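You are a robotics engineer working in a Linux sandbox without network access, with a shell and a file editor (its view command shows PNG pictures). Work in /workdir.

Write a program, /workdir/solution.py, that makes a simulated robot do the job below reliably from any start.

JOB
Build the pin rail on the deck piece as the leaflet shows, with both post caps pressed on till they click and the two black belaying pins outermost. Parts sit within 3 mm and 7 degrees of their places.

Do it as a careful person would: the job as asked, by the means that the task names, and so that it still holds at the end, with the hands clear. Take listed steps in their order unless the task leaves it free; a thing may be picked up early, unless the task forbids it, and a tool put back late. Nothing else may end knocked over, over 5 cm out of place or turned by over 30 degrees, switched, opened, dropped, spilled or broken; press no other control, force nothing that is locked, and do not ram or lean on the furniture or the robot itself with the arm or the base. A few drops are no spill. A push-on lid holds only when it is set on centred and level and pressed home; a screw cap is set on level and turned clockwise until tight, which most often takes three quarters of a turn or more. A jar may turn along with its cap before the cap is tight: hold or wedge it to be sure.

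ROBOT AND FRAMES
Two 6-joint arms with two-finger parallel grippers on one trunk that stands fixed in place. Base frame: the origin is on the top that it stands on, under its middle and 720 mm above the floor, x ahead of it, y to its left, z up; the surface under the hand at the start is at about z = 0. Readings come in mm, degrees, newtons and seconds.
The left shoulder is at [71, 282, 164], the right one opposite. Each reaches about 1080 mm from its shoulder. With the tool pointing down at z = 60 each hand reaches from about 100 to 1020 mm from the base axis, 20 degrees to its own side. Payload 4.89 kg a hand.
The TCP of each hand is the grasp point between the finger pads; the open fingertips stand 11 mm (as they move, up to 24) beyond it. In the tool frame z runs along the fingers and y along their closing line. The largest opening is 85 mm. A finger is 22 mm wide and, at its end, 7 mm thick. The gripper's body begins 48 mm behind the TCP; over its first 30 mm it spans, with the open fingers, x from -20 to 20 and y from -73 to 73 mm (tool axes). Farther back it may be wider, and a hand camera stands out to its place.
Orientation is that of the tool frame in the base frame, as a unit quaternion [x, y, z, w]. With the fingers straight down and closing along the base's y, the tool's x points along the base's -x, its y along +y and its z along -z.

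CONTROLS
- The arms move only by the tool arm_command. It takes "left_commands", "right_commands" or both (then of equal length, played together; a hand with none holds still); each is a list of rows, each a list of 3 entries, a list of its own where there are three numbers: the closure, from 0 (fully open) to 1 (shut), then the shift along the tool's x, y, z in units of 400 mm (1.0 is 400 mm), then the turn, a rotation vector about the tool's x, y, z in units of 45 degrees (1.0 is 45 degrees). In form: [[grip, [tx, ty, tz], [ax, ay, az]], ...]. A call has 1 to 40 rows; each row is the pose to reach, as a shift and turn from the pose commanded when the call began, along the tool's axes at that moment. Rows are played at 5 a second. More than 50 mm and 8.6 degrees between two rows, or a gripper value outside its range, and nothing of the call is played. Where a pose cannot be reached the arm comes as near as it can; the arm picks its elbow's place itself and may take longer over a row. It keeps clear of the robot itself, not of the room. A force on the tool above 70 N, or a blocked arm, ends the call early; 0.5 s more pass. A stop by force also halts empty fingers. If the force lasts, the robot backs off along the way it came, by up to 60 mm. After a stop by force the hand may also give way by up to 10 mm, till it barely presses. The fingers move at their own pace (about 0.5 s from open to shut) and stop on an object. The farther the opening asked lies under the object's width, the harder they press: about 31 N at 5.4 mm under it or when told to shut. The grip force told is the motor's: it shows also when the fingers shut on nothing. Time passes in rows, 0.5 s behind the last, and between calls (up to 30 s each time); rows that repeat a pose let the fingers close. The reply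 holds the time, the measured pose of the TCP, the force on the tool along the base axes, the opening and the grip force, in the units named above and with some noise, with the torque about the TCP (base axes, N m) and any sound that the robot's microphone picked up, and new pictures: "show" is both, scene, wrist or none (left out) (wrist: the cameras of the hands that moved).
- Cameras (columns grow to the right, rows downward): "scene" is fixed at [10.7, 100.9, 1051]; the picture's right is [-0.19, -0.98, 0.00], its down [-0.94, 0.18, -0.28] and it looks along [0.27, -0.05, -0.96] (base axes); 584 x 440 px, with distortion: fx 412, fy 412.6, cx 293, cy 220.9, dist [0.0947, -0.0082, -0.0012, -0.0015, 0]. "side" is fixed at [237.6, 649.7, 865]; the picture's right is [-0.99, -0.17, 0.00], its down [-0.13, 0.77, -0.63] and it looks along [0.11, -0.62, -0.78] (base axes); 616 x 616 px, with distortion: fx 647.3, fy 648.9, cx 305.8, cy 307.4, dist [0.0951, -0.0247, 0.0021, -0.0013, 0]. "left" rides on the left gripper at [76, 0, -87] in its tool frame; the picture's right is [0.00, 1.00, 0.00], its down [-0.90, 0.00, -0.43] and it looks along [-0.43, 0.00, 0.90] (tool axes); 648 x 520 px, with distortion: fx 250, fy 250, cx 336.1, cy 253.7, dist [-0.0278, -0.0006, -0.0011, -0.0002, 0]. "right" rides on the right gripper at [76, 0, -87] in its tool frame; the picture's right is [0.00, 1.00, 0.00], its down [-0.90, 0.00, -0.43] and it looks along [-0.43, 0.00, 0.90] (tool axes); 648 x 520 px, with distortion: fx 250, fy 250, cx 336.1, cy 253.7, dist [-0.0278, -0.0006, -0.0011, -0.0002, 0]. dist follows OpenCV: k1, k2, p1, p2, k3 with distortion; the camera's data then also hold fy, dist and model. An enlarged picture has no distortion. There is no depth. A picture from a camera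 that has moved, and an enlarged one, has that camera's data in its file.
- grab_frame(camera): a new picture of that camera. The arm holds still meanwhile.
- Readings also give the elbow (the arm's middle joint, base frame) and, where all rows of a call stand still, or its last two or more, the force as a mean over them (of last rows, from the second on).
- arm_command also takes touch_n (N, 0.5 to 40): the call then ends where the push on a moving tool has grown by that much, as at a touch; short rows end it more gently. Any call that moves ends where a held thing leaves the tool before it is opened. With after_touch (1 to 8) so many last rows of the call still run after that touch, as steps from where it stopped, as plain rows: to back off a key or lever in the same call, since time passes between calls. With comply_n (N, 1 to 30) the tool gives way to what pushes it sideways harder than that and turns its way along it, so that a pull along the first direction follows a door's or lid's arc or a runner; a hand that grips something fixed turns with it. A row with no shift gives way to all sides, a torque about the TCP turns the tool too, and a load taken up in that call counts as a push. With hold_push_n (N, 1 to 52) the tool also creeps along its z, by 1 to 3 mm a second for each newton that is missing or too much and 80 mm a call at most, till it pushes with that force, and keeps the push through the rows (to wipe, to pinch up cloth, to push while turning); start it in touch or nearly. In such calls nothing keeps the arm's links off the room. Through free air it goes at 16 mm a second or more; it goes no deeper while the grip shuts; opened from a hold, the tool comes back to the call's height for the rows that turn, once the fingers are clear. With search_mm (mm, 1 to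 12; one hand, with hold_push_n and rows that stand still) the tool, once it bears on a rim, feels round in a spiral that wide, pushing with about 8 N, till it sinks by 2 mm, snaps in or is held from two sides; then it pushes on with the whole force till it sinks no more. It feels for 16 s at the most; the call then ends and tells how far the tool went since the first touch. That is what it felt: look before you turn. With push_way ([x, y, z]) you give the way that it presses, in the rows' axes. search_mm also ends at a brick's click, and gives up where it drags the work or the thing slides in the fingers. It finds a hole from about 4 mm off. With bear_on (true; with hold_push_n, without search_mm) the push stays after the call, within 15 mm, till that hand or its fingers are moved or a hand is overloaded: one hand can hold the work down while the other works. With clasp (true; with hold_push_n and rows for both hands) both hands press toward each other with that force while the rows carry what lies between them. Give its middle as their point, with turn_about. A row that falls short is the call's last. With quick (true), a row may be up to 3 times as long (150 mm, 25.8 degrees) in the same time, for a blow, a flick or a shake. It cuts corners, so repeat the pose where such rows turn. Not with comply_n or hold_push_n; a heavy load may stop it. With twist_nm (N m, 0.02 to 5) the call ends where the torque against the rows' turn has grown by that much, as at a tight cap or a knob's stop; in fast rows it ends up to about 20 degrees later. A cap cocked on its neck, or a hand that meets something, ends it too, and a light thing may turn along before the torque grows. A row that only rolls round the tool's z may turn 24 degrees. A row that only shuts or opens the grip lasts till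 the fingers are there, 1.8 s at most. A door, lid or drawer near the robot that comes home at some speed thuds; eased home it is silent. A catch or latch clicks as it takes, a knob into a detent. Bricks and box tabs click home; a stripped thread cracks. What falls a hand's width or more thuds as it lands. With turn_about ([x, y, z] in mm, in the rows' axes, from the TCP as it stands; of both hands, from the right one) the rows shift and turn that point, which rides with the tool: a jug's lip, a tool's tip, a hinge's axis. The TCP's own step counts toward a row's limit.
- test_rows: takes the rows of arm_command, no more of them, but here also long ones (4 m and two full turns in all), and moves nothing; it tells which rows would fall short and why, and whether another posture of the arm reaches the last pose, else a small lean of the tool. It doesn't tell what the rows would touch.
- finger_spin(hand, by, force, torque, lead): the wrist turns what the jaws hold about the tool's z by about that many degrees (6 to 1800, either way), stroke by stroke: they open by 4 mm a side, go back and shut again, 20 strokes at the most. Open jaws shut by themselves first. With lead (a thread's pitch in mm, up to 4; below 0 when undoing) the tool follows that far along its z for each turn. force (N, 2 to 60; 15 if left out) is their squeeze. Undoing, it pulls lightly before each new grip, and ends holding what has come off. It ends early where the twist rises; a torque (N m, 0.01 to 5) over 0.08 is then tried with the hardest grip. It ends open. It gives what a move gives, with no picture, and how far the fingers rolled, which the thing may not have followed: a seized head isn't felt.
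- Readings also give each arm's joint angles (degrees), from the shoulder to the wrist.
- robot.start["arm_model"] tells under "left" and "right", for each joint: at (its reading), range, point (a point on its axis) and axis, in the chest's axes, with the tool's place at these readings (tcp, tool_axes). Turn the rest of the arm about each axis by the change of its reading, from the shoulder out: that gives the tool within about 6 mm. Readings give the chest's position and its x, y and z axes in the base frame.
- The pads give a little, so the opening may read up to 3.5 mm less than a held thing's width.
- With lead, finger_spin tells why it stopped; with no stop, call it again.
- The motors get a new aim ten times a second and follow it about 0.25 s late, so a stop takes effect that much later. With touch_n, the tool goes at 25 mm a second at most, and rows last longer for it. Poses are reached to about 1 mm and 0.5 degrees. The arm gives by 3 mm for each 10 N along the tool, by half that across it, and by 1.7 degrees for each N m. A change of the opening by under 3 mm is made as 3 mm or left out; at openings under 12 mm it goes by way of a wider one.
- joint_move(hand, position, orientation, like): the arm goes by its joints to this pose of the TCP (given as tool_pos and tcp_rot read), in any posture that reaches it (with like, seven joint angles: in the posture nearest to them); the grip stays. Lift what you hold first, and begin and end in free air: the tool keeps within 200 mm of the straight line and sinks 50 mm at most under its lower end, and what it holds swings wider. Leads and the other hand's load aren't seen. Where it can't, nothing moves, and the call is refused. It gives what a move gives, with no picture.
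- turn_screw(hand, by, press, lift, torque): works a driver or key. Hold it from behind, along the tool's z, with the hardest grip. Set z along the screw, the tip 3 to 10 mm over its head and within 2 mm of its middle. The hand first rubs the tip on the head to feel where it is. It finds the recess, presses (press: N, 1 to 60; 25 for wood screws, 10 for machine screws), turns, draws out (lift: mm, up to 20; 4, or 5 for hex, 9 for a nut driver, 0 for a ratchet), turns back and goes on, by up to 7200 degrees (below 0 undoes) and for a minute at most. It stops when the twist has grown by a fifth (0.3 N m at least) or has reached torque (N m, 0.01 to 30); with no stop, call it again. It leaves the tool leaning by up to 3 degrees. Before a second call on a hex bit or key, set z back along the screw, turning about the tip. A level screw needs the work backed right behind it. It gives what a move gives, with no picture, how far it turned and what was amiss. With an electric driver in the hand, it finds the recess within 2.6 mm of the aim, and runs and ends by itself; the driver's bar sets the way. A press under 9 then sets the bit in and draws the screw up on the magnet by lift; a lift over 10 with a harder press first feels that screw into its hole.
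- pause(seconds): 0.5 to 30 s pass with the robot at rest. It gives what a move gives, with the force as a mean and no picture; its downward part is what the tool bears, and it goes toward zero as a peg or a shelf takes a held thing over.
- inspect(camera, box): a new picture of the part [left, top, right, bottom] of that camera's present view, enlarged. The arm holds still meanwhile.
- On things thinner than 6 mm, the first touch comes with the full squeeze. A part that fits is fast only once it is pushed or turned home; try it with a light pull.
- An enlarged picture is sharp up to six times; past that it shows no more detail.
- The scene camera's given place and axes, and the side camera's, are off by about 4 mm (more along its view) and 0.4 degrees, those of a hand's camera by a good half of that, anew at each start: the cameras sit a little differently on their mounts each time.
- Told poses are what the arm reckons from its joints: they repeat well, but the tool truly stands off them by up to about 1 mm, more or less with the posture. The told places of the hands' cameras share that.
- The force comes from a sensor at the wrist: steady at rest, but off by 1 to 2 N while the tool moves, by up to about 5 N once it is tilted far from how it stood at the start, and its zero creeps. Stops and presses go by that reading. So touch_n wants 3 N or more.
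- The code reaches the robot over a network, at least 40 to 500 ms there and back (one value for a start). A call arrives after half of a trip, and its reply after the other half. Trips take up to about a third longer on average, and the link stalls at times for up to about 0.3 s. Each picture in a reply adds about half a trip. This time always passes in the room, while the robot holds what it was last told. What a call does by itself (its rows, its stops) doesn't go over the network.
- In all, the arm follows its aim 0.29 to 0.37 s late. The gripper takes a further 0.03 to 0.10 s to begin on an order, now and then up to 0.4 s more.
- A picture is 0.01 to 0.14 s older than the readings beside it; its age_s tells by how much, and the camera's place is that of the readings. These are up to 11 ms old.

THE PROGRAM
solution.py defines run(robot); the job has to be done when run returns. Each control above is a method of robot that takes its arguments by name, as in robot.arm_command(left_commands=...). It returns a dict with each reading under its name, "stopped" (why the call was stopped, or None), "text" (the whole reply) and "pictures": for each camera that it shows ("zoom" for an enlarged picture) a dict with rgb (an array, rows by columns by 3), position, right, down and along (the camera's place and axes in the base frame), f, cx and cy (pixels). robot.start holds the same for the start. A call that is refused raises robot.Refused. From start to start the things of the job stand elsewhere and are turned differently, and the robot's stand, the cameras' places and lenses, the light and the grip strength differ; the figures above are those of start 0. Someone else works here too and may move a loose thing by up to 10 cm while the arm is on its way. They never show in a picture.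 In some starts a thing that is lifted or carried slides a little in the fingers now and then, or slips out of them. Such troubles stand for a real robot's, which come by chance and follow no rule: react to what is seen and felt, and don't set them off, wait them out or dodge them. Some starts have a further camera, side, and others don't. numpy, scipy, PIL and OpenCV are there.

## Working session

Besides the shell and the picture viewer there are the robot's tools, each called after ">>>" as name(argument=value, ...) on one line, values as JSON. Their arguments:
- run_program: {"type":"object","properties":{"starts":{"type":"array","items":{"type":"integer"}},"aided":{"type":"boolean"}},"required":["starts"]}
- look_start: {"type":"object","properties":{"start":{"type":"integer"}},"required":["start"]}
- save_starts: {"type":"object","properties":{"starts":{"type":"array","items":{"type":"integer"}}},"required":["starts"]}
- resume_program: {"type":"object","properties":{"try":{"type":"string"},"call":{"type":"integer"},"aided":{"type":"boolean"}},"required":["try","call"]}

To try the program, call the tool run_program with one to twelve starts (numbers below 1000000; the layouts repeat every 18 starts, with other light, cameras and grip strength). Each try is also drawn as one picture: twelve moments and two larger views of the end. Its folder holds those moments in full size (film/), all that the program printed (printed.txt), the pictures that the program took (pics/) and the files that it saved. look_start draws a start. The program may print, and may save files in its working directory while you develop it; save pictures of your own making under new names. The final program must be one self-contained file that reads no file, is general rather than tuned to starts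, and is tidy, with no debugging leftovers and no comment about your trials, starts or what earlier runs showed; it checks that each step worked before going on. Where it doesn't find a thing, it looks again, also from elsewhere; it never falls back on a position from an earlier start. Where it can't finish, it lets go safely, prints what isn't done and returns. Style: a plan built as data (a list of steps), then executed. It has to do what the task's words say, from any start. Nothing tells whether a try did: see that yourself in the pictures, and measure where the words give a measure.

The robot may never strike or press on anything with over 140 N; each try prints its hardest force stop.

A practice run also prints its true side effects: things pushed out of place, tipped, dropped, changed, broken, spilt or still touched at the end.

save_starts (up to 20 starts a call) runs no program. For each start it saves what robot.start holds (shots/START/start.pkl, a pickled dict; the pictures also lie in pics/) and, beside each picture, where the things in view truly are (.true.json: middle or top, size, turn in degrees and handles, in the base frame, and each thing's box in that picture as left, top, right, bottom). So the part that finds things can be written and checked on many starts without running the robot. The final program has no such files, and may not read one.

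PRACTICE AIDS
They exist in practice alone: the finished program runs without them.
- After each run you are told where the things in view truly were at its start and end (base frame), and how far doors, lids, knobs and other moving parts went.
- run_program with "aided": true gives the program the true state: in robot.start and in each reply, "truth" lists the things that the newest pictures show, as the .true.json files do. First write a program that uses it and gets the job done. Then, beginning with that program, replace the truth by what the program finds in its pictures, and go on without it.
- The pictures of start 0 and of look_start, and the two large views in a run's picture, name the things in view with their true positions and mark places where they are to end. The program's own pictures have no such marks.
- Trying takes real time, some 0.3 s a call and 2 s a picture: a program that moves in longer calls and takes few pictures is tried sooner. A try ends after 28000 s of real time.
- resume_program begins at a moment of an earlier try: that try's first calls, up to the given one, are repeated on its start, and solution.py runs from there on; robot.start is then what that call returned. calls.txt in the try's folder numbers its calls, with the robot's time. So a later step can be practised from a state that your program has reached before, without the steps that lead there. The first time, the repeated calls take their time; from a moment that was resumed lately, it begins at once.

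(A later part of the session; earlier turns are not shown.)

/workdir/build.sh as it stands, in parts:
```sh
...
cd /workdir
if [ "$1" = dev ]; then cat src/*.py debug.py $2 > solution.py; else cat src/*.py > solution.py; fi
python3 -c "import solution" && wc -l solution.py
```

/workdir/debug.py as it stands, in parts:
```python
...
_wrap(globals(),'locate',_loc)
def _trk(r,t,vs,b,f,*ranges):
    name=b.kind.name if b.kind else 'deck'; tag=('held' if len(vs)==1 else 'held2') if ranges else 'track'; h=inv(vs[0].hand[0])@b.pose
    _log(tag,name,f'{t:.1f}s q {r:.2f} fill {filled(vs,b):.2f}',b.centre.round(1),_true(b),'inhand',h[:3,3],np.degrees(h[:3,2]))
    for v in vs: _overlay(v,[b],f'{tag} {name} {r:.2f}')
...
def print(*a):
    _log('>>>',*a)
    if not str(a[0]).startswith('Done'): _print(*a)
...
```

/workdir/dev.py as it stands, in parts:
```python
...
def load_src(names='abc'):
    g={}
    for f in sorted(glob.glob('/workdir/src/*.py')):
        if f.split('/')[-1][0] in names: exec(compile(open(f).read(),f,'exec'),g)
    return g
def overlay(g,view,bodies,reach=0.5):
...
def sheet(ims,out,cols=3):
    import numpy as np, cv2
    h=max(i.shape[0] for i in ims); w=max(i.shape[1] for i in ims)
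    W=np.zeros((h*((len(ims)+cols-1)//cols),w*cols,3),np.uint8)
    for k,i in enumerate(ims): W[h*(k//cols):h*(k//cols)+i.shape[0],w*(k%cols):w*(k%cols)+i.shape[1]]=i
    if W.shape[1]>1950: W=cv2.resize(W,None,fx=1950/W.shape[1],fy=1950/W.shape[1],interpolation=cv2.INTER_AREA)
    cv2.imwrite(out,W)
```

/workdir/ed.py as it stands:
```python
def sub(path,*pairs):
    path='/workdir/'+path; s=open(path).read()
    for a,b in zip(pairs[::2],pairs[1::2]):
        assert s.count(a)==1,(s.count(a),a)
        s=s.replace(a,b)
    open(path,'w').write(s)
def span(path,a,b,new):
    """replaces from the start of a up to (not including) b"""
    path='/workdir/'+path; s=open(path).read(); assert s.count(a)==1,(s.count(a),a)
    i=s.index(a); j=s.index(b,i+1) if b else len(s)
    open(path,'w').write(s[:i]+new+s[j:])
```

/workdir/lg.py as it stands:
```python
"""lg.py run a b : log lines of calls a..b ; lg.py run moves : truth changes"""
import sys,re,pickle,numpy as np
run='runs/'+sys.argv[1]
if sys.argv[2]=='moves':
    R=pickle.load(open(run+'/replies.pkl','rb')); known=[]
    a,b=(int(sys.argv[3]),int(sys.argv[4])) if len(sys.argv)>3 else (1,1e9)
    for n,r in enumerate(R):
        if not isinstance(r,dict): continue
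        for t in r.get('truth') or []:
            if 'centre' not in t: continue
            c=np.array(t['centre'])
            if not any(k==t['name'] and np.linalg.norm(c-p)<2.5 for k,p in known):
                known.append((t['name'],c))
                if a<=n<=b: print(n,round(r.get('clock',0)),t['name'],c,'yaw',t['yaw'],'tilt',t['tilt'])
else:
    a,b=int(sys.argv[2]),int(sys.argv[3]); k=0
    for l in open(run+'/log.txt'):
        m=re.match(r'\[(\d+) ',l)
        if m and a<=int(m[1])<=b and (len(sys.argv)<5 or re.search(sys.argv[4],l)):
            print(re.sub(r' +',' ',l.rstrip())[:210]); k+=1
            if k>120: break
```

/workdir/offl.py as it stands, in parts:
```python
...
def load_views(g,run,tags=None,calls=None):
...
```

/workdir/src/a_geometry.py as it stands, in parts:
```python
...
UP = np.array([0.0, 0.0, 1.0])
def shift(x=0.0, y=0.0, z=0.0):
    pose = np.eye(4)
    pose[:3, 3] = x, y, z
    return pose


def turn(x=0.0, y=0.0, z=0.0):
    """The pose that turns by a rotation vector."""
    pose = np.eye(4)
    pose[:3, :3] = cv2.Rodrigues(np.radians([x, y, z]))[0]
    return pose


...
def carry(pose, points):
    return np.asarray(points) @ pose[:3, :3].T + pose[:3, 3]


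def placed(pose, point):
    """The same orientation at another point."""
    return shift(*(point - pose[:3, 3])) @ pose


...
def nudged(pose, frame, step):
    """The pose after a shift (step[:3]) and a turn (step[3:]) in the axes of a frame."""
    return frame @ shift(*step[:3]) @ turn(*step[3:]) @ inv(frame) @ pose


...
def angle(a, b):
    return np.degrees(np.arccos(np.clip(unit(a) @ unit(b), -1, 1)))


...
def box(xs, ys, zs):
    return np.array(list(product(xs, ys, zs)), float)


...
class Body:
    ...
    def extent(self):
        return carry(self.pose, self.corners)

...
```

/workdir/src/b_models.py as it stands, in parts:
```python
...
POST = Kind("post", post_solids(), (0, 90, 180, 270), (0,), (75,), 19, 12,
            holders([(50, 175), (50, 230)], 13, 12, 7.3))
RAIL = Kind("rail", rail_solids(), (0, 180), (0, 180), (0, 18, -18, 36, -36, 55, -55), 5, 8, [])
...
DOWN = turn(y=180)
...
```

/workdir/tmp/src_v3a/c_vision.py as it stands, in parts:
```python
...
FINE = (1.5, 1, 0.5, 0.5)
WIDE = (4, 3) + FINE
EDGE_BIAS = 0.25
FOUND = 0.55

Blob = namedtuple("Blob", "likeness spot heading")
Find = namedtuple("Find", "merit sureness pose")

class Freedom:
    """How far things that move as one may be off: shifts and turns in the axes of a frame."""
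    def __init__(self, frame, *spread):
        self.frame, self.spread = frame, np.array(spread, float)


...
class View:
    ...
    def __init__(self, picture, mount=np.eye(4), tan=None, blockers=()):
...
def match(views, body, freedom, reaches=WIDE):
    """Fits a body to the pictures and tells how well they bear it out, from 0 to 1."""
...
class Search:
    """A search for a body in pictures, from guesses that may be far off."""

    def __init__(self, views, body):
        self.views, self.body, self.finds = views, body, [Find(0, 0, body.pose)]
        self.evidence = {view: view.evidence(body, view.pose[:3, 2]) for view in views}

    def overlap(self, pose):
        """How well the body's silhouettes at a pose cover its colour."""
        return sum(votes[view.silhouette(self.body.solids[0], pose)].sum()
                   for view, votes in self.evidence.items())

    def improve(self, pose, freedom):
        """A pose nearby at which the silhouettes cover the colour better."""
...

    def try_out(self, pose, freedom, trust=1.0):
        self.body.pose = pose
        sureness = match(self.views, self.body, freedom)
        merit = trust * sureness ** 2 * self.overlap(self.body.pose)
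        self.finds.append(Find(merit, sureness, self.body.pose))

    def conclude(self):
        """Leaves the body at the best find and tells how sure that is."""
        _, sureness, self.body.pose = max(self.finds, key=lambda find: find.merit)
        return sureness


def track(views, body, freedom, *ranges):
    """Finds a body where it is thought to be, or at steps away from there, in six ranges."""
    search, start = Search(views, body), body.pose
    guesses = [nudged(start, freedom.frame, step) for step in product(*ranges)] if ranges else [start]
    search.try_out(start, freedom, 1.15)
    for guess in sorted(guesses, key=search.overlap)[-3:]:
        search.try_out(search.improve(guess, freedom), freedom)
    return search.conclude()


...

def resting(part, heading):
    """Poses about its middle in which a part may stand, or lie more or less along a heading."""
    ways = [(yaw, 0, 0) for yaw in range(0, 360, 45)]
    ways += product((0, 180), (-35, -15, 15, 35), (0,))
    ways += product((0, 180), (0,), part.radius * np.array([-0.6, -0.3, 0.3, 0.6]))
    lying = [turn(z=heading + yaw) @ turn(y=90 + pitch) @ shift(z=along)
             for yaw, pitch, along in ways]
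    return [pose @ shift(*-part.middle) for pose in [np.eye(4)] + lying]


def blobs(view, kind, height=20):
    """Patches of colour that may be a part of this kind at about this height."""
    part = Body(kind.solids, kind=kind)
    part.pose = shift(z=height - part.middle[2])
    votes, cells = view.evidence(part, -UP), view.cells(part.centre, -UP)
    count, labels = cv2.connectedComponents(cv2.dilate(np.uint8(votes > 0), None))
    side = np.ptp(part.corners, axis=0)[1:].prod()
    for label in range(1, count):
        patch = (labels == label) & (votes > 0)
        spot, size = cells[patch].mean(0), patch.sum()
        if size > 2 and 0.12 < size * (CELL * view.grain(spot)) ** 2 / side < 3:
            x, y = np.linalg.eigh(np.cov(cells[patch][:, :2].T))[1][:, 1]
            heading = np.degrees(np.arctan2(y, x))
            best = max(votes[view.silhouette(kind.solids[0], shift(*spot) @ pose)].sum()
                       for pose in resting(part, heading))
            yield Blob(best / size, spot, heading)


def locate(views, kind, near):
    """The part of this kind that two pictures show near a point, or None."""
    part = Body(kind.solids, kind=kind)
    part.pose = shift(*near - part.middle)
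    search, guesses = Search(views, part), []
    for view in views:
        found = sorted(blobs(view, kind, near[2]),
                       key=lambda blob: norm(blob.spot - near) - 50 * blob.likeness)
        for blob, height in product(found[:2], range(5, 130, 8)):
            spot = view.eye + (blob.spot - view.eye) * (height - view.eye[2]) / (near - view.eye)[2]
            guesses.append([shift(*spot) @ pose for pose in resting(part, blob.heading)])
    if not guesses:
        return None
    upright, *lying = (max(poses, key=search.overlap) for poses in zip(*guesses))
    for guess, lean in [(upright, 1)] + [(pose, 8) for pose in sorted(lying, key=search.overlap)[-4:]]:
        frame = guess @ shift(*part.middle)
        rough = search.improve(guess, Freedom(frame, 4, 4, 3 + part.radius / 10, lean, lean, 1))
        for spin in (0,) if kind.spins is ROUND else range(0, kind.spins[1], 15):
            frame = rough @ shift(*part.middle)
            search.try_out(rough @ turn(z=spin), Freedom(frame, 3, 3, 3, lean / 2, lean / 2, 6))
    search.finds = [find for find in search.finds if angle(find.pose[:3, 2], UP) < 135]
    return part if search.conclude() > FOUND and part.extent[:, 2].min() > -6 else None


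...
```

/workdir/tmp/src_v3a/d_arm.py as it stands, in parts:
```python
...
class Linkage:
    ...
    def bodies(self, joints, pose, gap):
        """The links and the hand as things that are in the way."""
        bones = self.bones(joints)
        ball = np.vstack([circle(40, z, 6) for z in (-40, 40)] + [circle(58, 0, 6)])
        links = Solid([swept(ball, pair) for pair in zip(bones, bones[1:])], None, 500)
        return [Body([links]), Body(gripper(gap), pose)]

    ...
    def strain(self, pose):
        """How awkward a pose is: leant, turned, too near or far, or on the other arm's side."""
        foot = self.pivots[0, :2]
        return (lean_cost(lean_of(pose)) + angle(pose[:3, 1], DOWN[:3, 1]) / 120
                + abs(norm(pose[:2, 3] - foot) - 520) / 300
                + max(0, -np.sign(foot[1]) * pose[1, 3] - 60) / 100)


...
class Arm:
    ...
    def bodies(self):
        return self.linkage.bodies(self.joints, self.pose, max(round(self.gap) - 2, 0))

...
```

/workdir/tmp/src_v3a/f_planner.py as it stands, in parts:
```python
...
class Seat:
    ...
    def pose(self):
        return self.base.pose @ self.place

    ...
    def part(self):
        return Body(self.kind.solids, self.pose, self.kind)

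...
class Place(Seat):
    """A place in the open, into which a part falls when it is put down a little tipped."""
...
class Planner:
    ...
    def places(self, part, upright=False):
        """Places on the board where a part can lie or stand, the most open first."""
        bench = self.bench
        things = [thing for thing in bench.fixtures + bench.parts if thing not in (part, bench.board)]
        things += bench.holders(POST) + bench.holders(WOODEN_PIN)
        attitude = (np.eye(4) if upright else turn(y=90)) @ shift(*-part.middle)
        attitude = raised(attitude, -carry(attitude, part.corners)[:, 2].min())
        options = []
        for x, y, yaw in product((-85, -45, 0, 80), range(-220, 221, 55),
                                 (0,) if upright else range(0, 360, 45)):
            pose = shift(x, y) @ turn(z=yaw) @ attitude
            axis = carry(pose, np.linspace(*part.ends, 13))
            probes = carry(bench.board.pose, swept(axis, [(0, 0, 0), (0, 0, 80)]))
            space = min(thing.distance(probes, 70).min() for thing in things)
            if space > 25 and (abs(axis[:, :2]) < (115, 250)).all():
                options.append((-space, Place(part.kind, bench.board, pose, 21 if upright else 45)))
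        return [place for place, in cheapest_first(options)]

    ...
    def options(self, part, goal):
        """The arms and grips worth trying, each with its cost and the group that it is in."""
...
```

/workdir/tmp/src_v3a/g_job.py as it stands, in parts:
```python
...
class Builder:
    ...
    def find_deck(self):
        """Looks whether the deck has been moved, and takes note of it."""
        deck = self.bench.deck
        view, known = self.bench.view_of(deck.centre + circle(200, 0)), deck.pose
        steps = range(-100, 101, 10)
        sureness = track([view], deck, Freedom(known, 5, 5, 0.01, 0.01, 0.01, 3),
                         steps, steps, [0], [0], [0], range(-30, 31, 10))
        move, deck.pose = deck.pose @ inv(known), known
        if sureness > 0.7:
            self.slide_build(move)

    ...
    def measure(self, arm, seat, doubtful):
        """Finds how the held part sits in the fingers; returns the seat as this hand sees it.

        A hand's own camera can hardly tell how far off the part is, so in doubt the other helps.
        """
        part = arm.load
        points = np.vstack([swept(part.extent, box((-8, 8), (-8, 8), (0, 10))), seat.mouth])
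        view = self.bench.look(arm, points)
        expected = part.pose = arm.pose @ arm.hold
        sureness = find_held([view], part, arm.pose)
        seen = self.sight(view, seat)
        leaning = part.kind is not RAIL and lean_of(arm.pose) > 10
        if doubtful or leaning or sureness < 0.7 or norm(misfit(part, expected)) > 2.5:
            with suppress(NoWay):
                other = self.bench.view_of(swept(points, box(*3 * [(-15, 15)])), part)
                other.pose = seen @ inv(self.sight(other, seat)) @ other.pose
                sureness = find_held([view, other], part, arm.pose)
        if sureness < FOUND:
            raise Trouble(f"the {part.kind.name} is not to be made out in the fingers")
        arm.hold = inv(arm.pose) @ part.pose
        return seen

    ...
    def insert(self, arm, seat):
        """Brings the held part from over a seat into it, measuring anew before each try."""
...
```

View /workdir/tmp/m.jpg

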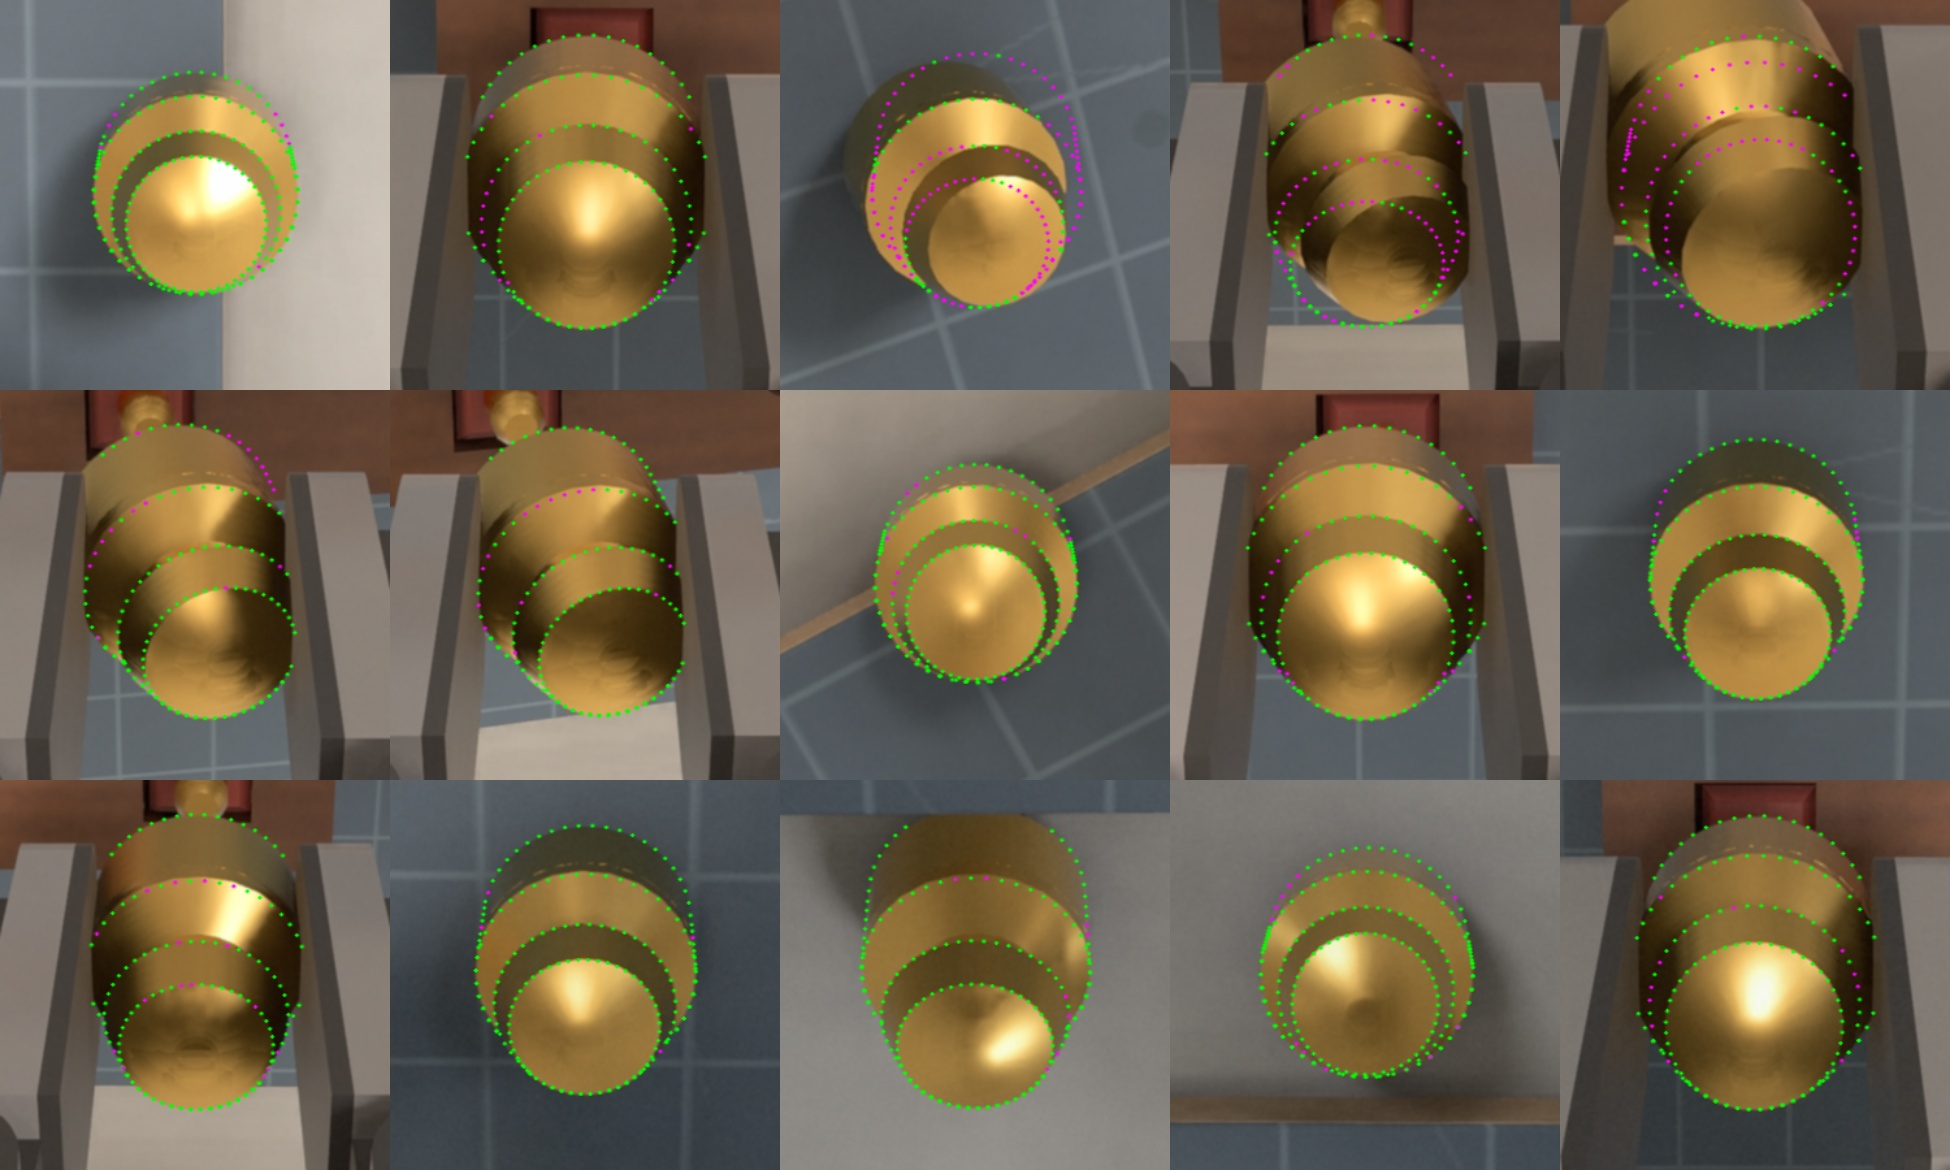

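```bash
cd /workdir && python3 - <<'E'
from ed import *
span('src/c_vision.py','    def try_out(self, pose, freedom, trust=1.0):','    def conclude','''    def try_out(self, pose, freedom, trust=1.0):
        for reaches in (FINE, WIDE):
            self.body.pose = pose
            sureness = match(self.views, self.body, freedom, reaches)
            merit = trust * sureness ** 2 * self.overlap(self.body.pose)
            self.finds.append(Find(merit, sureness, self.body.pose))

''')
span('src/c_vision.py','def track(','def resting','''def track(views, body, freedom, guesses=()):
    """Finds a body where it is thought to be, or near one of the other poses guessed."""
    search, start = Search(views, body), body.pose
    search.try_out(start, freedom, 1.15)
    for guess in sorted([start, *guesses], key=search.overlap)[-3:]:
        search.try_out(search.improve(guess, freedom), freedom)
    return search.conclude()


def find_held(views, part, hand):
    """Finds a part that may have slid or turned between the fingers of a hand."""
    pinch = hand @ shift(z=12)
    low, high = (inv(part.pose) @ pinch)[2, 3] - part.ends[::-1, 2]
    across = np.cross(hand[:3, 1], part.pose[:3, 2])
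    guesses = [nudged(shift(*aside * across) @ part.pose @ shift(z=along), pinch,
                      (0, 0, 0, 0, tilt, 0))
               for aside, along, tilt in box(range(-18, 19, 6), np.arange(low - 12, high + 12, 6),
                                             range(-60, 61, 15))]
    return track(views, part, Freedom(pinch, 2, 0.5, 2, 1, 3, 1), guesses)


''')
span('src/g_job.py','        steps = range(-100, 101, 10)','        move, deck.pose','''        steps = range(-100, 101, 10)
        guesses = [known @ shift(x, y) @ turn(z=yaw)
                   for x, y, yaw in product(steps, steps, range(-30, 31, 10))]
        sureness = track([view], deck, Freedom(known, 5, 5, 0.01, 0.01, 0.01, 3), guesses)
''')
E
cat > tmp/t_held.py <<'E'
"""find_held from wrong priors: t_held.py kind n runs..."""
import sys; sys.path.insert(0,'/workdir')
from offl import *
g=load_src('abc'); globals().update({k:v for k,v in g.items() if not k.startswith('__')})
np.set_printoptions(precision=1,suppress=True,linewidth=200)
TN={'post':'bitt post','rail':'pin rail','cap':'post cap','wooden pin':'wooden belaying pin','black pin':'iron belaying pin'}
rng=np.random.default_rng(0); R=[]; ims=[]; t0=time.time()
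for run in sum([sorted(glob.glob('runs/'+p)) for p in sys.argv[3:]],[]):
  V=list(load_views(g,run,['held '+sys.argv[1],'held2 '+sys.argv[1]])); V2=[v for v in V if 'held2' in v.tag]
  for vs in [[v] for v in V if 'held2' not in v.tag]+[list(p) for p in zip(V2[::2],V2[1::2])]:
    v=vs[0]; kind=v.bodies[0].kind; hand=v.hand[0]
    t=min((t for t in v.truth if t['name']==TN[kind.name]),key=lambda t:norm(np.array(t['centre'])-v.bodies[0].centre))
    b=min((p for p in v.parts if p.kind is kind),key=lambda p:norm(np.array(t['centre'])-p.centre)); prior=getattr(b,'prior',b.pose)
    for w in vs[1:]:
        o=min((p for p in w.parts if p.kind is kind),key=lambda p:norm(np.array(t['centre'])-p.centre))
        w.blockers=[x for x in w.blockers if x is not o]+[b,v.blockers[-1]]
    b.pose=prior; q0=find_held(vs,b,hand); ref=b.pose; e=b.centre-t['centre']; tilt=angle(ref[:3,0 if kind is RAIL else 2],UP); tilt=min(tilt,180-tilt)
    if norm(e)>2.3 or abs(tilt-min(t['tilt'],180-t['tilt']))>3.5:
        print(run[5:],[w.n for w in vs],'FROM PRIOR',f'q {q0:.2f}',e,round(tilt),t['tilt']); ims+=[overlay(g,w,[b]) for w in vs]; continue
    for k in range(int(sys.argv[2])):
        s=np.array([rng.uniform(-6,6),0,rng.uniform(-8,8),0,rng.uniform(-30,30),0]); b.pose=nudged(ref,hand@shift(z=18),s)
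        q=find_held(vs,b,hand); d=min((carry(b.pose@turn(x=f),b.ends)-carry(ref,b.ends) for f in kind.flips),key=norm)
        ok=abs(d[:,:2]).max()<(1.5 if kind is not POST else 2.5) and abs(d[:,2]).max()<3; R.append((len(vs),ok,q))
        if not ok: print(run[5:],[w.n for w in vs],s[::2],f'q {q:.2f}/{q0:.2f}',d.ravel()); ims+=[overlay(g,w,[b]) for w in vs]
R=np.array(R)
for n in(1,2):
    r=R[R[:,0]==n]
    if len(r): print(n,'views',len(r),'ok',r[:,1].mean().round(2),'min good q',r[r[:,1]>0,2].min().round(2),'max bad q',r[r[:,1]==0,2].max(initial=0).round(2))
print(round(time.time()-t0),'s')
if ims: sheet(ims[:12],'tmp/m.jpg',4)
E
python3 tmp/t_held.py cap 3 '018*' | tail -32 | cut -c1-150 & python3 tmp/t_held.py rail 2 '018*' > tmp/o2.txt; wait; tail -22 tmp/o2.txt | cut -c1-150
```

```text
018_start1 [138] [ 1.4 -1.9 29.8] q 0.62/0.89 [  3.2   0.3  -8.8  11.1   0.1 -10. ]
018_start15 [185] [-5.   5.3 17.2] q 0.59/0.83 [ 2.5  0.  -7.8 10.6 -0.1 -9.1]
018_start17 [235] [-2.  -5.6 -3. ] q 0.61/0.90 [ 4.5  0.  -5.5  1.9 -0.  -5.5]
018_start17 [235] [  3.6  -4.3 -26.9] q 0.69/0.90 [ 6.8 -0.1 -1.4 -6.5  0.  -5. ]
018_start17 [235] [ -1.1  -4.8 -24.6] q 0.59/0.90 [ 11.7  -0.  -12.1  -3.6  -0.3 -17.2]
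018_start17 [277] FROM PRIOR q 0.59 [-1.1  1.   2.2] 3 13
018_start17 [289] FROM PRIOR q 0.63 [0.4 0.5 1.9] 18 25
018_start17 [346] [-0.   0.5 17.1] q 0.67/0.90 [ 8.5 -0.2 -5.4 -5.2 -0.2 -9.5]
018_start17 [346] [ 5.2 -6.2 13.7] q 0.70/0.90 [  8.7  -0.2  -6.   -5.1  -0.2 -10.2]
018_start17 [388] [-4.2  7.6 23.4] q 0.61/0.89 [ 2.7 -0.2 -8.5 11.3  0.1 -9.9]
018_start17 [235, 240] [  3.9  -0.3 -16.1] q 0.58/0.88 [ 3.6  0.1  0.1 -3.1 -0.3 -0.7]
018_start17 [235, 240] [  3.6   6.8 -14. ] q 0.58/0.88 [ 3.5 -0.1  0.  -3.   0.1 -0.7]
018_start17 [235, 240] [ 0.5 -0.9 25.9] q 0.60/0.88 [ 3.5  0.2  0.  -3.1 -0.3 -0.7]
018_start17 [277, 282] FROM PRIOR q 0.63 [0.1 1.1 0.2] 3 13
018_start17 [289, 297] FROM PRIOR q 0.63 [ 1.1  0.5 -0.4] 18 25
018_start17 [346, 351] [  4.7  -4.4 -22.5] q 0.62/0.88 [ 3.7 -0.4  0.3 -3.2 -0.1 -0.6]
018_start3 [194] [ 5.5 -2.1  3.2] q 0.75/0.93 [-2.5 -0.2  2.6 -0.8  0.1  2.5]
018_start3 [194] [  1.1   5.6 -21.3] q 0.65/0.93 [  8.7  -0.3  -5.9  -5.3  -0.  -10.1]
018_start3 [242] [ -1.1   6.6 -27.4] q 0.61/0.85 [  3.1  -0.3  -9.8  14.9  -0.3 -12.7]
018_start3 [242] [ 3.9 -1.4 19.8] q 0.78/0.85 [-2.8  0.1  1.5 -0.8  0.   1.4]
018_start3 [242] [ -5.9  -2.2 -25.3] q 0.67/0.85 [  9.3  -0.5 -14.3  16.1  -0.3 -15.2]
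018_start3 [194, 199] [-0.1  7.6 16.5] q 0.61/0.88 [ 6.  -0.4  0.7 -6.9  0.  -2.8]
018_start3 [194, 199] [-2.3 -3.7 21.8] q 0.62/0.88 [ 7.   0.1 -1.2 -6.5 -0.1 -5. ]
018_start5 [137] [  5.9  -2.9 -19. ] q 0.53/0.89 [ 2.9  0.1 -8.3 11.4 -0.1 -9.8]
018_start7 [254] [ 4.5 -0.4 24.8] q 0.66/0.82 [  1.7   0.2  -8.8  17.3  -0.4 -14.3]
018_start7 [254] [  3.2   6.6 -22.4] q 0.61/0.82 [ 2.6 -0.1 -6.6  8.6 -0.1 -7.3]
018_start7 [254] [-5.1 -6.9 22.1] q 0.62/0.82 [  1.5  -0.2  -8.4  16.2  -0.2 -13.2]
1 views 60 ok 0.72 min good q 0.78 max bad q 0.78
2 views 15 ok 0.6 min good q 0.87 max bad q 0.62
54 s
018_start0 [155] [-5.8  5.  24.8] q 0.87/0.99 [  0.8 -26.9   6.3   0.7 -27.    5.8]
018_start1 [114] [ 1.4 -1.9 29.8] q 0.90/0.99 [ -0.1 -27.5   0.   -0.2 -27.5  -1.6]
018_start1 [114] [5.8 3.  9. ] q 0.67/0.99 [-0.  -3.3 -2.9 -0.  -3.3 -1.1]
018_start15 [110] [  2.3  -1.8 -21.9] q 0.75/0.97 [ 0.  -0.1 -7.1 -0.  -0.   0.7]
018_start15 [110] [  2.7   0.4 -11.4] q 0.69/0.97 [-0.7  1.6  4.2  0.5  1.9 -7.2]
018_start17 [153] [-0.2  6.2 26. ] q 0.46/0.87 [  0.9  27.6  18.4  -1.3  23.5 -25.7]
018_start17 [153] [ -1.7   1.1 -10.7] q 0.97/0.87 [-0.1 -1.   3.1  0.1 -1.   1.4]
018_start17 [184] FROM PRIOR q 0.68 [ -0.  -27.9  -4.3] 9 9
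018_start17 [197] [-5.   5.3 17.2] q 0.67/0.86 [-0.1 -4.   2.7 -0.1 -4.  -3.4]
018_start17 [197] [ -3.1   6.  -26.5] q 0.61/0.86 [ 0.  -6.7  3.5 -0.1 -6.7 -5.6]
018_start17 [184, 190] [-3.6  7.1 -8.1] q 0.44/0.98 [ 0.3 -5.7  0.3 -0.3 -4.8 -5.3]
018_start5 [115] [-1.   3.8 12.7] q 0.73/0.98 [ 0.   2.9 -3.  -0.   2.9 -2.6]
018_start5 [115] [ 5.2 -6.2 13.7] q 0.66/0.98 [-0.  -0.8 -1.1 -0.  -0.9 -5.3]
018_start6 [118] [  5.1   7.5 -29.1] q 0.70/1.00 [-0.1 -0.6 -6.5  0.  -0.6 -1.3]
1 views 22 ok 0.45 min good q 0.87 max bad q 0.97
2 views 12 ok 0.92 min good q 0.98 max bad q 0.44
42 s
```

```bash
cd /workdir && python3 - <<'E'
from ed import *
span('src/c_vision.py','    def conclude','def find_held','''    def conclude(self, tries=30):
        """Looks round a doubtful find for a better; leaves the body there, and tells how sure."""
        dice = np.random.default_rng(0)
        for _ in range(tries):
            _, sureness, pose, freedom = self.best
            if not 0.25 < sureness < SURE:
                break
            steps = dice.normal(0, 2.5 * freedom.spread, (10, 6))
            self.try_out(max((nudged(pose, freedom.frame, step) for step in steps),
                             key=self.overlap), freedom)
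        self.body.pose = self.best.pose
        return self.best.sureness


def track(views, body, freedom, guesses=()):
    """Finds a body where it is thought to be, or near one of the other poses guessed."""
    search, start = Search(views, body), body.pose
    search.try_out(start, freedom, 1.15)
    for guess in sorted([start, *guesses], key=search.overlap)[-3:]:
        search.try_out(search.improve(guess, freedom), freedom)
    return search.conclude()


''')
sub('src/c_vision.py','''            self.finds.append(Find(merit, sureness, self.body.pose))
''','''            if merit > self.best.merit:
                self.best = Find(merit, sureness, self.body.pose, freedom)
''','self.views, self.body, self.finds = views, body, [Find(0, 0, body.pose)]','self.views, self.body, self.best = views, body, Find(0, 0, body.pose, None)',
'"merit sureness pose"','"merit sureness pose freedom"','FOUND = 0.55\n','FOUND = 0.55\nSURE = 0.92\n',
'''    search.finds = [find for find in search.finds if angle(find.pose[:3, 2], UP) < 135]
''','')
E
python3 tmp/t_held.py cap 3 '018*' | tail -32 | cut -c1-150 & python3 tmp/t_held.py rail 2 '018*' > tmp/o2.txt; wait; tail -22 tmp/o2.txt | cut -c1-150
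```

```text
018_start17 [235] [  3.6  -4.3 -26.9] q 0.69/0.90 [ 6.8 -0.1 -1.4 -6.5  0.  -5. ]
018_start17 [235] [ -1.1  -4.8 -24.6] q 0.66/0.90 [  9.1   0.1  -7.2  -5.   -0.9 -11.4]
018_start17 [346] [  3.9  -0.3 -16.1] q 0.69/0.90 [ 8.6 -0.2 -5.7 -5.1 -0.2 -9.8]
018_start17 [346] [  3.6   6.8 -14. ] q 0.65/0.90 [  9.1  -0.2 -20.5   9.9  -0.2 -20.5]
018_start17 [346] [ 0.5 -0.9 25.9] q 0.72/0.90 [ 8.3 -0.1 -4.7 -5.4 -0.3 -8.8]
018_start3 [194] [  5.9  -2.9 -19. ] q 0.74/0.93 [ 7.1 -0.5 -1.4 -6.3  0.6 -5.2]
018_start3 [194] [ 4.6  5.  10.1] q 0.70/0.93 [ 8.1 -0.6 -4.2 -5.4  1.  -8.2]
018_start3 [194] [ 5.5  6.8 14.9] q 0.74/0.93 [ 7.1 -0.4 -1.6 -6.3  0.6 -5.4]
018_start3 [194, 199] [ 0.9  1.6 27.7] q 0.63/0.88 [ 5.9 -0.4  0.7 -7.1  0.3 -2.8]
018_start5 [249] [ 4.5 -0.4 24.8] q 0.73/0.94 [  3.6  -0.2  -9.1  11.3  -0.  -10.1]
018_start6 [196] [ 3.7 -0.2 29.3] q 0.79/0.90 [ -7.2  -2.6   4.9  17.    0.9 -17.6]
1 views 66 ok 0.85 min good q 0.83 max bad q 0.79
2 views 21 ok 0.95 min good q 0.88 max bad q 0.63
173 s
018_start0 [155] [-5.8  5.  24.8] q 0.88/0.99 [  1.2 -26.9   6.3   1.  -27.    5.9]
018_start1 [114] [ 1.4 -1.9 29.8] q 0.94/0.99 [ -0.1 -27.8   0.3  -0.1 -27.8  -0.7]
018_start17 [184] FROM PRIOR q 0.68 [ -0.  -27.9  -4.3] 9 9
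018_start17 [197] FROM PRIOR q 0.87 [ 0.3 -1.5 -1.8] 3 2
018_start3 [110] [-0.9  1.9 29.7] q 0.94/0.99 [ -0.  -27.7  -1.3  -0.1 -27.7  -0.2]
018_start5 [115] [ 5.4 -0.6 15.5] q 0.93/0.98 [ -0.  -27.6  -1.4  -0.1 -27.6  -0. ]
1 views 20 ok 0.8 min good q 0.92 max bad q 0.94
2 views 12 ok 1.0 min good q 0.98 max bad q 0.0
43 s
```

```bash
cd /workdir && python3 - <<'E'
from ed import *
sub('src/c_vision.py','''    def __init__(self, views, body):
        self.views, self.body, self.best = views, body, Find(0, 0, body.pose, None)
''','''    def __init__(self, views, body, is_possible=lambda body: True):
        self.views, self.body, self.is_possible = views, body, is_possible
        self.best = Find(0, 0, body.pose, None)
''','if merit > self.best.merit:','if merit > self.best.merit and self.is_possible(self.body):',
'Search(views, part), []','Search(views, part, may_rest), []',
'search.conclude() > FOUND and part.extent[:, 2].min() > -6 else','search.conclude() > FOUND else',
'def blobs(','''def may_rest(part):
    """Whether a part is neither on its head nor sunk into the bench."""
    return angle(part.pose[:3, 2], UP) < 135 and part.extent[:, 2].min() > -6


def blobs(''')
E
(python3 tmp/t_held.py post 2 '018*'; python3 tmp/t_held.py black 2 '018*';python3 tmp/t_held.py wooden 1 '018*') | tail -32 | cut -c1-150 & python3 tmp/t_locate.py '018*' '017*' '013*' > tmp/o2.txt; wait; tail -22 tmp/o2.txt | cut -c1-150
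```

```text
018_start0 [361] [1.3 3.7 2.6] q 0.97/1.00 [ 1.   1.7 -4.   1.7  3.1 -4. ]
018_start0 [366] [  5.2   5.1 -29.8] q 0.98/0.98 [ 0.6 -1.1 -2.4  1.1 -1.8 -2.4]
018_start0 [400] [ 4.3 -7.5 13.8] q 1.00/1.00 [ 0.5  0.9 -2.   0.8  1.5 -2.1]
018_start1 [253] [-4.5  2.7  8.8] q 0.94/1.00 [ 0.9  1.6 -3.8  1.7  2.9 -3.8]
018_start1 [283] [ 1.4 -1.9 29.8] q 0.92/0.98 [ 0.6  1.  -2.4  1.   1.7 -2.4]
018_start1 [307] [5.8 3.  9. ] q 1.00/1.00 [ 0.6  0.9 -2.2  0.9  1.6 -2.2]
018_start15 [259] [-0.2  6.2 26. ] q 0.93/0.98 [-2.  -3.3  8.  -3.7 -6.   8. ]
018_start15 [292] [ 1.1 -2.6 -6.5] q 1.00/1.00 [-0.5 -0.9  2.  -0.9 -1.6  2. ]
018_start15 [322] [ 4.7 -4.4  7.4] q 0.96/1.00 [-2.   3.2  7.5 -3.5  5.9  7.4]
018_start15 [327] [-5.   5.3 17.2] q 0.97/1.00 [ 0.9  1.5 -3.4  1.5  2.6 -3.5]
018_start15 [358] [ -3.1   6.  -26.5] q 1.00/1.00 [ 1.  -1.8 -4.1  1.8 -3.  -4.1]
018_start17 [469] [ -1.1  -4.8 -24.6] q 0.93/1.00 [-1.8 -3.1  7.4 -3.2 -5.6  7.4]
018_start17 [492] [ 1.  -3.2 10.3] q 0.95/1.00 [-2.  -3.4  7.9 -3.6 -6.   7.8]
018_start17 [515] [-3.6  7.1 -8.1] q 0.97/1.00 [ 0.8  1.5 -3.2  1.3  2.3 -3.2]
018_start17 [542] [-0.7  7.3 -0. ] q 0.97/1.00 [ 1.1  1.8 -4.3  1.9  3.1 -4.3]
018_start3 [397] [ 5.4 -0.6 15.5] q 0.98/1.00 [ 0.7  1.1 -2.6  1.2  2.  -2.6]
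018_start3 [419] [-0.   0.5 17.1] q 0.98/1.00 [ 0.9  1.5 -3.6  1.8  2.7 -3.6]
018_start3 [424] [-1.   3.8 12.7] q 1.00/1.00 [ 0.8 -1.4 -3.2  1.4 -2.6 -3.2]
018_start3 [502] [  5.1   7.5 -29.1] q 0.96/1.00 [ 0.3 -0.1 -9.2  1.4  0.  -9.2]
018_start3 [537] [ 4.4  7.7 27.4] q 0.97/0.98 [ 0.8  1.2 -3.   1.3  2.2 -3. ]
018_start5 [370] [ 0.5 -0.9 25.9] q 1.00/0.98 [ 0.6  0.9 -2.1  0.9  1.5 -2.1]
018_start5 [394] [-5.5  3.7  6.9] q 0.97/0.98 [ 1.2  1.9 -4.4  2.   3.4 -4.4]
018_start6 [272] [ 3.1  0.2 25.7] q 0.93/1.00 [-1.8  2.8  6.9 -3.1  5.   6.9]
018_start6 [297] [ -5.2   5.5 -26. ] q 0.94/1.00 [ 1.2  2.1 -4.9  2.   3.5 -4.9]
018_start7 [325] [ 5.5 -2.1  3.2] q 1.00/0.98 [ 0.9  1.6 -3.6  1.7  2.6 -3.7]
018_start7 [348] [  1.1   5.6 -21.3] q 1.00/1.00 [ 0.6  1.  -2.2  1.   1.6 -2.3]
018_start7 [370] [ -1.1   6.6 -27.4] q 0.97/1.00 [ 1.4 -2.5 -5.8  2.3 -4.5 -5.9]
018_start7 [375] [ 3.9 -1.4 19.8] q 1.00/1.00 [ 0.9  1.5 -3.5  1.6  2.5 -3.5]
018_start7 [406] [ -5.9  -2.2 -25.3] q 0.97/1.00 [ 0.6  1.  -2.5  1.3  1.7 -2.5]
1 views 42 ok 0.29 min good q 0.98 max bad q 1.0
2 views 10 ok 1.0 min good q 0.98 max bad q 0.0
56 s
013_start5 696 wooden pin [401.  12.  20.] (array([-4.4, -4.5, -6.9]), 4, np.float64(0.94)) ([333.0, -7.0, 114.0], 1)Traceback (most recent call last):
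  File "/workdir/tmp/t_locate.py", line 9, in <module>
    V=list(load_views(g,run,['locate'])); nears={int(m[1]):np.array(m[2].split(),float) for m in re.finditer(r'\[(\d+) \d+s\] locate [a-z ]+\[([^\]]*)\]',open(run+'/log.txt').read())}
  File "/workdir/offl.py", line 6, in load_views
    S=pickle.load(open(f'{run}/samples.pkl','rb')); R=pickle.load(open(f'{run}/replies.pkl','rb'))
                  ~~~~^^^^^^^^^^^^^^^^^^^^^^^^^^^
FileNotFoundError: [Errno 2] No such file or directory: 'runs/017_start5/samples.pkl'
```

```bash
cd /workdir && python3 tmp/t_locate.py '018*' | cut -c1-170 & cd /workdir && python3 tmp/t_locate.py '013*' > tmp/o2.txt; wait; cut -c1-170 tmp/o2.txt; grep -c "FROM PRIOR" <(python3 tmp/t_held.py post 0 '018*'; python3 tmp/t_held.py black 0 '018*';python3 tmp/t_held.py wooden 0 '018*')
```

```text
018_start15 51 cap [244. 315.  20.] (array([ 1.1, -0.4, -2. ]), 1, np.float64(0.92)) ([246.0, 322.0, 12.0], 0)
018_start15 171 cap [322. 351.  20.] (array([ 0.8, -0.3, -2.4]), 1, np.float64(0.87)) ([326.0, 373.0, 12.0], 0)
rail 10 mean [ 0.1 -0.2  0.1  0.6  9.9  4.9] sd [0.4 0.5 0.7 0.4 0.1 0.6] min q 9.5
cap 31 mean [-0.1 -0.2 -0.6  0.4  9.1  2.4] sd [0.6 0.5 0.7 0.6 0.3 0.9] min q 7.6
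013_start5 696 wooden pin [401.  12.  20.] (array([-4.4, -4.5, -6.9]), 4, np.float64(0.94)) ([333.0, -7.0, 114.0], 1)
rail 11 mean [-0.3 -0.1 -0.3  0.7  9.9  4.9] sd [0.7 0.3 0.5 0.8 0.1 0.4] min q 9.5
cap 18 mean [-0.  -0.2 -0.8 -0.3  9.3  1.4] sd [0.3 0.5 0.5 0.8 0.3 0.7] min q 8.5
wooden pin 5 mean [-0.7 -0.6 -1.2  0.9  9.7  1.1] sd [1.8 2.  2.8 1.5 0.2 0.2] min q 9.4
post 4 mean [-0.  -0.2 -0.9  0.2  9.4  3.8] sd [0.6 0.4 0.4 0.2 0.2 0.2] min q 9.1
black pin 2 mean [0.  0.1 0.3 0.5 9.7 1.1] sd [0.2 0.1 0.3 0.  0.1 0.1] min q 9.6
3Traceback (most recent call last):
  File "/workdir/tmp/t_held.py", line 27, in <module>
    r=R[R[:,0]==n]
        ~^^^^^
IndexError: too many indices for array: array is 1-dimensional, but 2 were indexed
Traceback (most recent call last):
  File "/workdir/tmp/t_held.py", line 27, in <module>
    r=R[R[:,0]==n]
        ~^^^^^
IndexError: too many indices for array: array is 1-dimensional, but 2 were indexed
Traceback (most recent call last):
  File "/workdir/tmp/t_held.py", line 27, in <module>
    r=R[R[:,0]==n]
        ~^^^^^
IndexError: too many indices for array: array is 1-dimensional, but 2 were indexed
```

```bash
cd /workdir && sed -i 's/^R=np.array(R)$/R=np.array(R).reshape(-1,3)/' tmp/t_held.py && (python3 tmp/t_held.py post 0 '018*'; python3 tmp/t_held.py black 0 '018*';python3 tmp/t_held.py wooden 0 '018*') | cut -c1-150 | head
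```

```text
12 s
018_start15 [233] FROM PRIOR q 0.95 [-1.3 -2.1  3.1] 1 1
018_start6 [391] FROM PRIOR q 0.95 [ 0.6 -1.4 -2.1] 1 0
018_start7 [431] FROM PRIOR q 0.93 [-2.   3.2  5.3] 2 1
37 s
31 s
```

```bash
cd /workdir && sed -i 's/^SURE = 0.92/SURE = 0.8/' src/c_vision.py && (python3 tmp/t_held.py black 0 '018*' | cut -c1-150 | head) & cd /workdir; sleep 1; python3 tmp/t_held.py cap 3 '018*' | tail -22 | cut -c1-150; wait; for x in "15 233" "6 391" "7 431"; do set -- $x; python3 lg.py 018_start$1 $2 $2 'held|misfit'; done
```

```text
27 s
018_start17 [235] [  3.6  -4.3 -26.9] q 0.69/0.90 [ 6.8 -0.1 -1.4 -6.5  0.  -5. ]
018_start17 [235] [ -1.1  -4.8 -24.6] q 0.66/0.90 [  9.1   0.1  -7.2  -5.   -0.9 -11.4]
018_start17 [346] [  3.9  -0.3 -16.1] q 0.69/0.90 [ 8.6 -0.2 -5.7 -5.1 -0.2 -9.8]
018_start17 [346] [  3.6   6.8 -14. ] q 0.65/0.90 [  9.1  -0.2 -20.5   9.9  -0.2 -20.5]
018_start17 [346] [ 0.5 -0.9 25.9] q 0.72/0.90 [ 8.3 -0.1 -4.7 -5.4 -0.3 -8.8]
018_start3 [194] [  5.9  -2.9 -19. ] q 0.74/0.93 [ 7.1 -0.5 -1.4 -6.3  0.6 -5.2]
018_start3 [194] [ 4.6  5.  10.1] q 0.70/0.93 [ 8.1 -0.6 -4.2 -5.4  1.  -8.2]
018_start3 [194] [ 5.5  6.8 14.9] q 0.74/0.93 [ 7.1 -0.4 -1.6 -6.3  0.6 -5.4]
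018_start3 [194, 199] [ 0.9  1.6 27.7] q 0.63/0.88 [ 5.9 -0.4  0.7 -7.1  0.3 -2.8]
018_start6 [196] [ 3.7 -0.2 29.3] q 0.79/0.83 [ -6.8  -2.3   5.1  17.4   0.9 -18.6]
1 views 66 ok 0.86 min good q 0.8 max bad q 0.79
2 views 21 ok 0.95 min good q 0.87 max bad q 0.63
89 s
[233 369s] held black pin 0.4s q 0.86 fill 0.96 [281. -20.9 164.3] err [ 0. 0.1 -0.7] inhand [-1.35 0.62 63.64] [ 0.17 -0.67 -57.29]
[233 369s] misfit measure black pin [ 0.95 -0.19] q 0.86
[391 792s] held black pin 0.4s q 0.86 fill 0.99 [330.8 68.8 164.2] err [-0.2 -0.2 0.2] inhand [ 0.31 0.39 63.71] [ -0.08 -0.45 -57.29]
[391 792s] misfit measure black pin [0.7 0.33] q 0.86
[431 792s] held black pin 0.4s q 0.85 fill 0.99 [329.8 168.7 163.6] err [-0.2 -0.3 -0.4] inhand [-0.5 0.11 64.03] [ 0.09 -0.06 -57.3 ]
[431 792s] misfit measure black pin [ 0.71 -0.02] q 0.85
```

```bash
cd /workdir && python3 - <<'E'
from ed import *
sub('src/g_job.py','sureness < 0.7 or norm','sureness < SURE or norm',
'''                sureness = find_held([view, other], part, arm.pose)
''','''                part.pose = expected
                sureness = find_held([view, other], part, arm.pose)
''')
sub('src/f_planner.py','''the most open first."""''','''the most open and handy first."""''',
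'''                options.append((-space, Place(part.kind, bench.board, pose, 21 if upright else 45)))
''','''                hand = placed(DOWN, carry(bench.board.pose, (x, y, 0)))
                cost = min(arm.linkage.strain(hand) for arm in bench.arms) - space / 25
                options.append((cost, Place(part.kind, bench.board, pose, 21 if upright else 45)))
''')
sub('debug.py',"def _trk(r,t,vs,b,f,*ranges):","def _trk(r,t,vs,b,f,ranges=()):")
E
(python3 fake.py n 0 1 2 3 4 5 6 7 8 > tmp/f1.txt 2>&1 &  python3 fake.py n 9 10 11 12 13 14 15 16 17 > tmp/f2.txt 2>&1; wait); cat tmp/f1.txt tmp/f2.txt | sed -E 's/(pin|post) [rl] low-?[0-9]+ ->seat \| ?//g' | cut -c1-330; ./build.sh dev
```

```text
0 32s rows 1327 rail l lean4 low-7 ->place [80.  0.] rail l low-5 ->seat | cap l low-10 ->seat | cap l low-11 ->seat | | | 
1 24s rows 1204 rail l low-5 ->seat | cap l low-10 ->seat | cap l low-10 ->seat | | | 
2 24s rows 1196 rail l lean15 low-10 ->seat | cap l low-10 ->seat | cap l low-10 ->seat | | | 
3 65s rows 1245 rail l low-5 ->seat | cap l low-10 ->seat | cap l low-10 ->seat | | | pin l lean15 low6 ->seat lean15 help75/0.0 (9s) | pin l low8 ->seat (37s) |
4 25s rows 1140 rail l lean6 low-7 ->seat | cap l low-10 ->seat | cap l low-11 ->seat | | | 
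5 36s rows 1370 rail l lean8 low-8 ->seat | cap l low-10 ->seat | cap l low-3 ->place [-45. 220.] cap l lean30 low-8 ->place lean39 [ 80. 110.] cap l low-10 ->seat (15s) | | | 
6 27s rows 1313 rail r lean31 low-9 ->seat | cap l low-10 ->seat | cap l lean30 low-8 ->place lean39 [80. 55.] cap l low-10 ->seat | | | 
7 42s rows 1400 rail l low-3 ->seat | cap l low-10 ->seat | cap l low-3 ->place [ 80. -55.] cap l lean30 low-8 ->place lean39 [ 80. -55.] cap l low-10 ->seat (19s) | | | 
8 26s rows 1238 rail l lean7 low-7 ->seat | cap l low-10 ->seat | cap l lean15 low-10 ->seat lean15 help77/0.1 | | | 
9 28s rows 1169 rail l low-5 ->seat | cap l low-10 ->seat | cap l low-11 ->seat | | | 
10 26s rows 1123 rail l lean8 low-8 ->seat | cap l low-10 ->seat | cap l low-8 ->seat | | | 
11 27s rows 1204 rail l low-5 ->seat | cap l low-10 ->seat | cap l low-10 ->seat | | | 
12 24s rows 1185 rail l lean7 low-7 ->seat | cap l low-10 ->seat | cap l low-10 ->seat | | | 
13 32s rows 1119 rail l lean7 low-7 ->seat | cap l low-10 ->seat | cap l low-10 ->seat | | | 
14 25s rows 1256 rail l low-5 ->seat | cap l low-10 ->seat | cap l lean15 low-10 ->seat lean15 help84/0.1 | | | 
15 32s rows 1333 rail l low-5 ->seat | cap l low-11 ->seat | cap l lean15 low-10 ->seat lean15 help80/0.1 | | | 
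16 33s rows 1282 rail l low-5 ->seat | cap l low-10 ->seat | cap l lean15 low-10 ->seat lean15 help77/0.1 | | | pin l low8 ->seat (8s) | 
17 79s rows 1391 rail l lean7 low-4 ->place [80.  0.] rail l low-5 ->seat (55s) | cap l low-10 ->seat | cap l lean15 low-10 ->seat lean15 help77/0.2 | | | 
1996 solution.py
```

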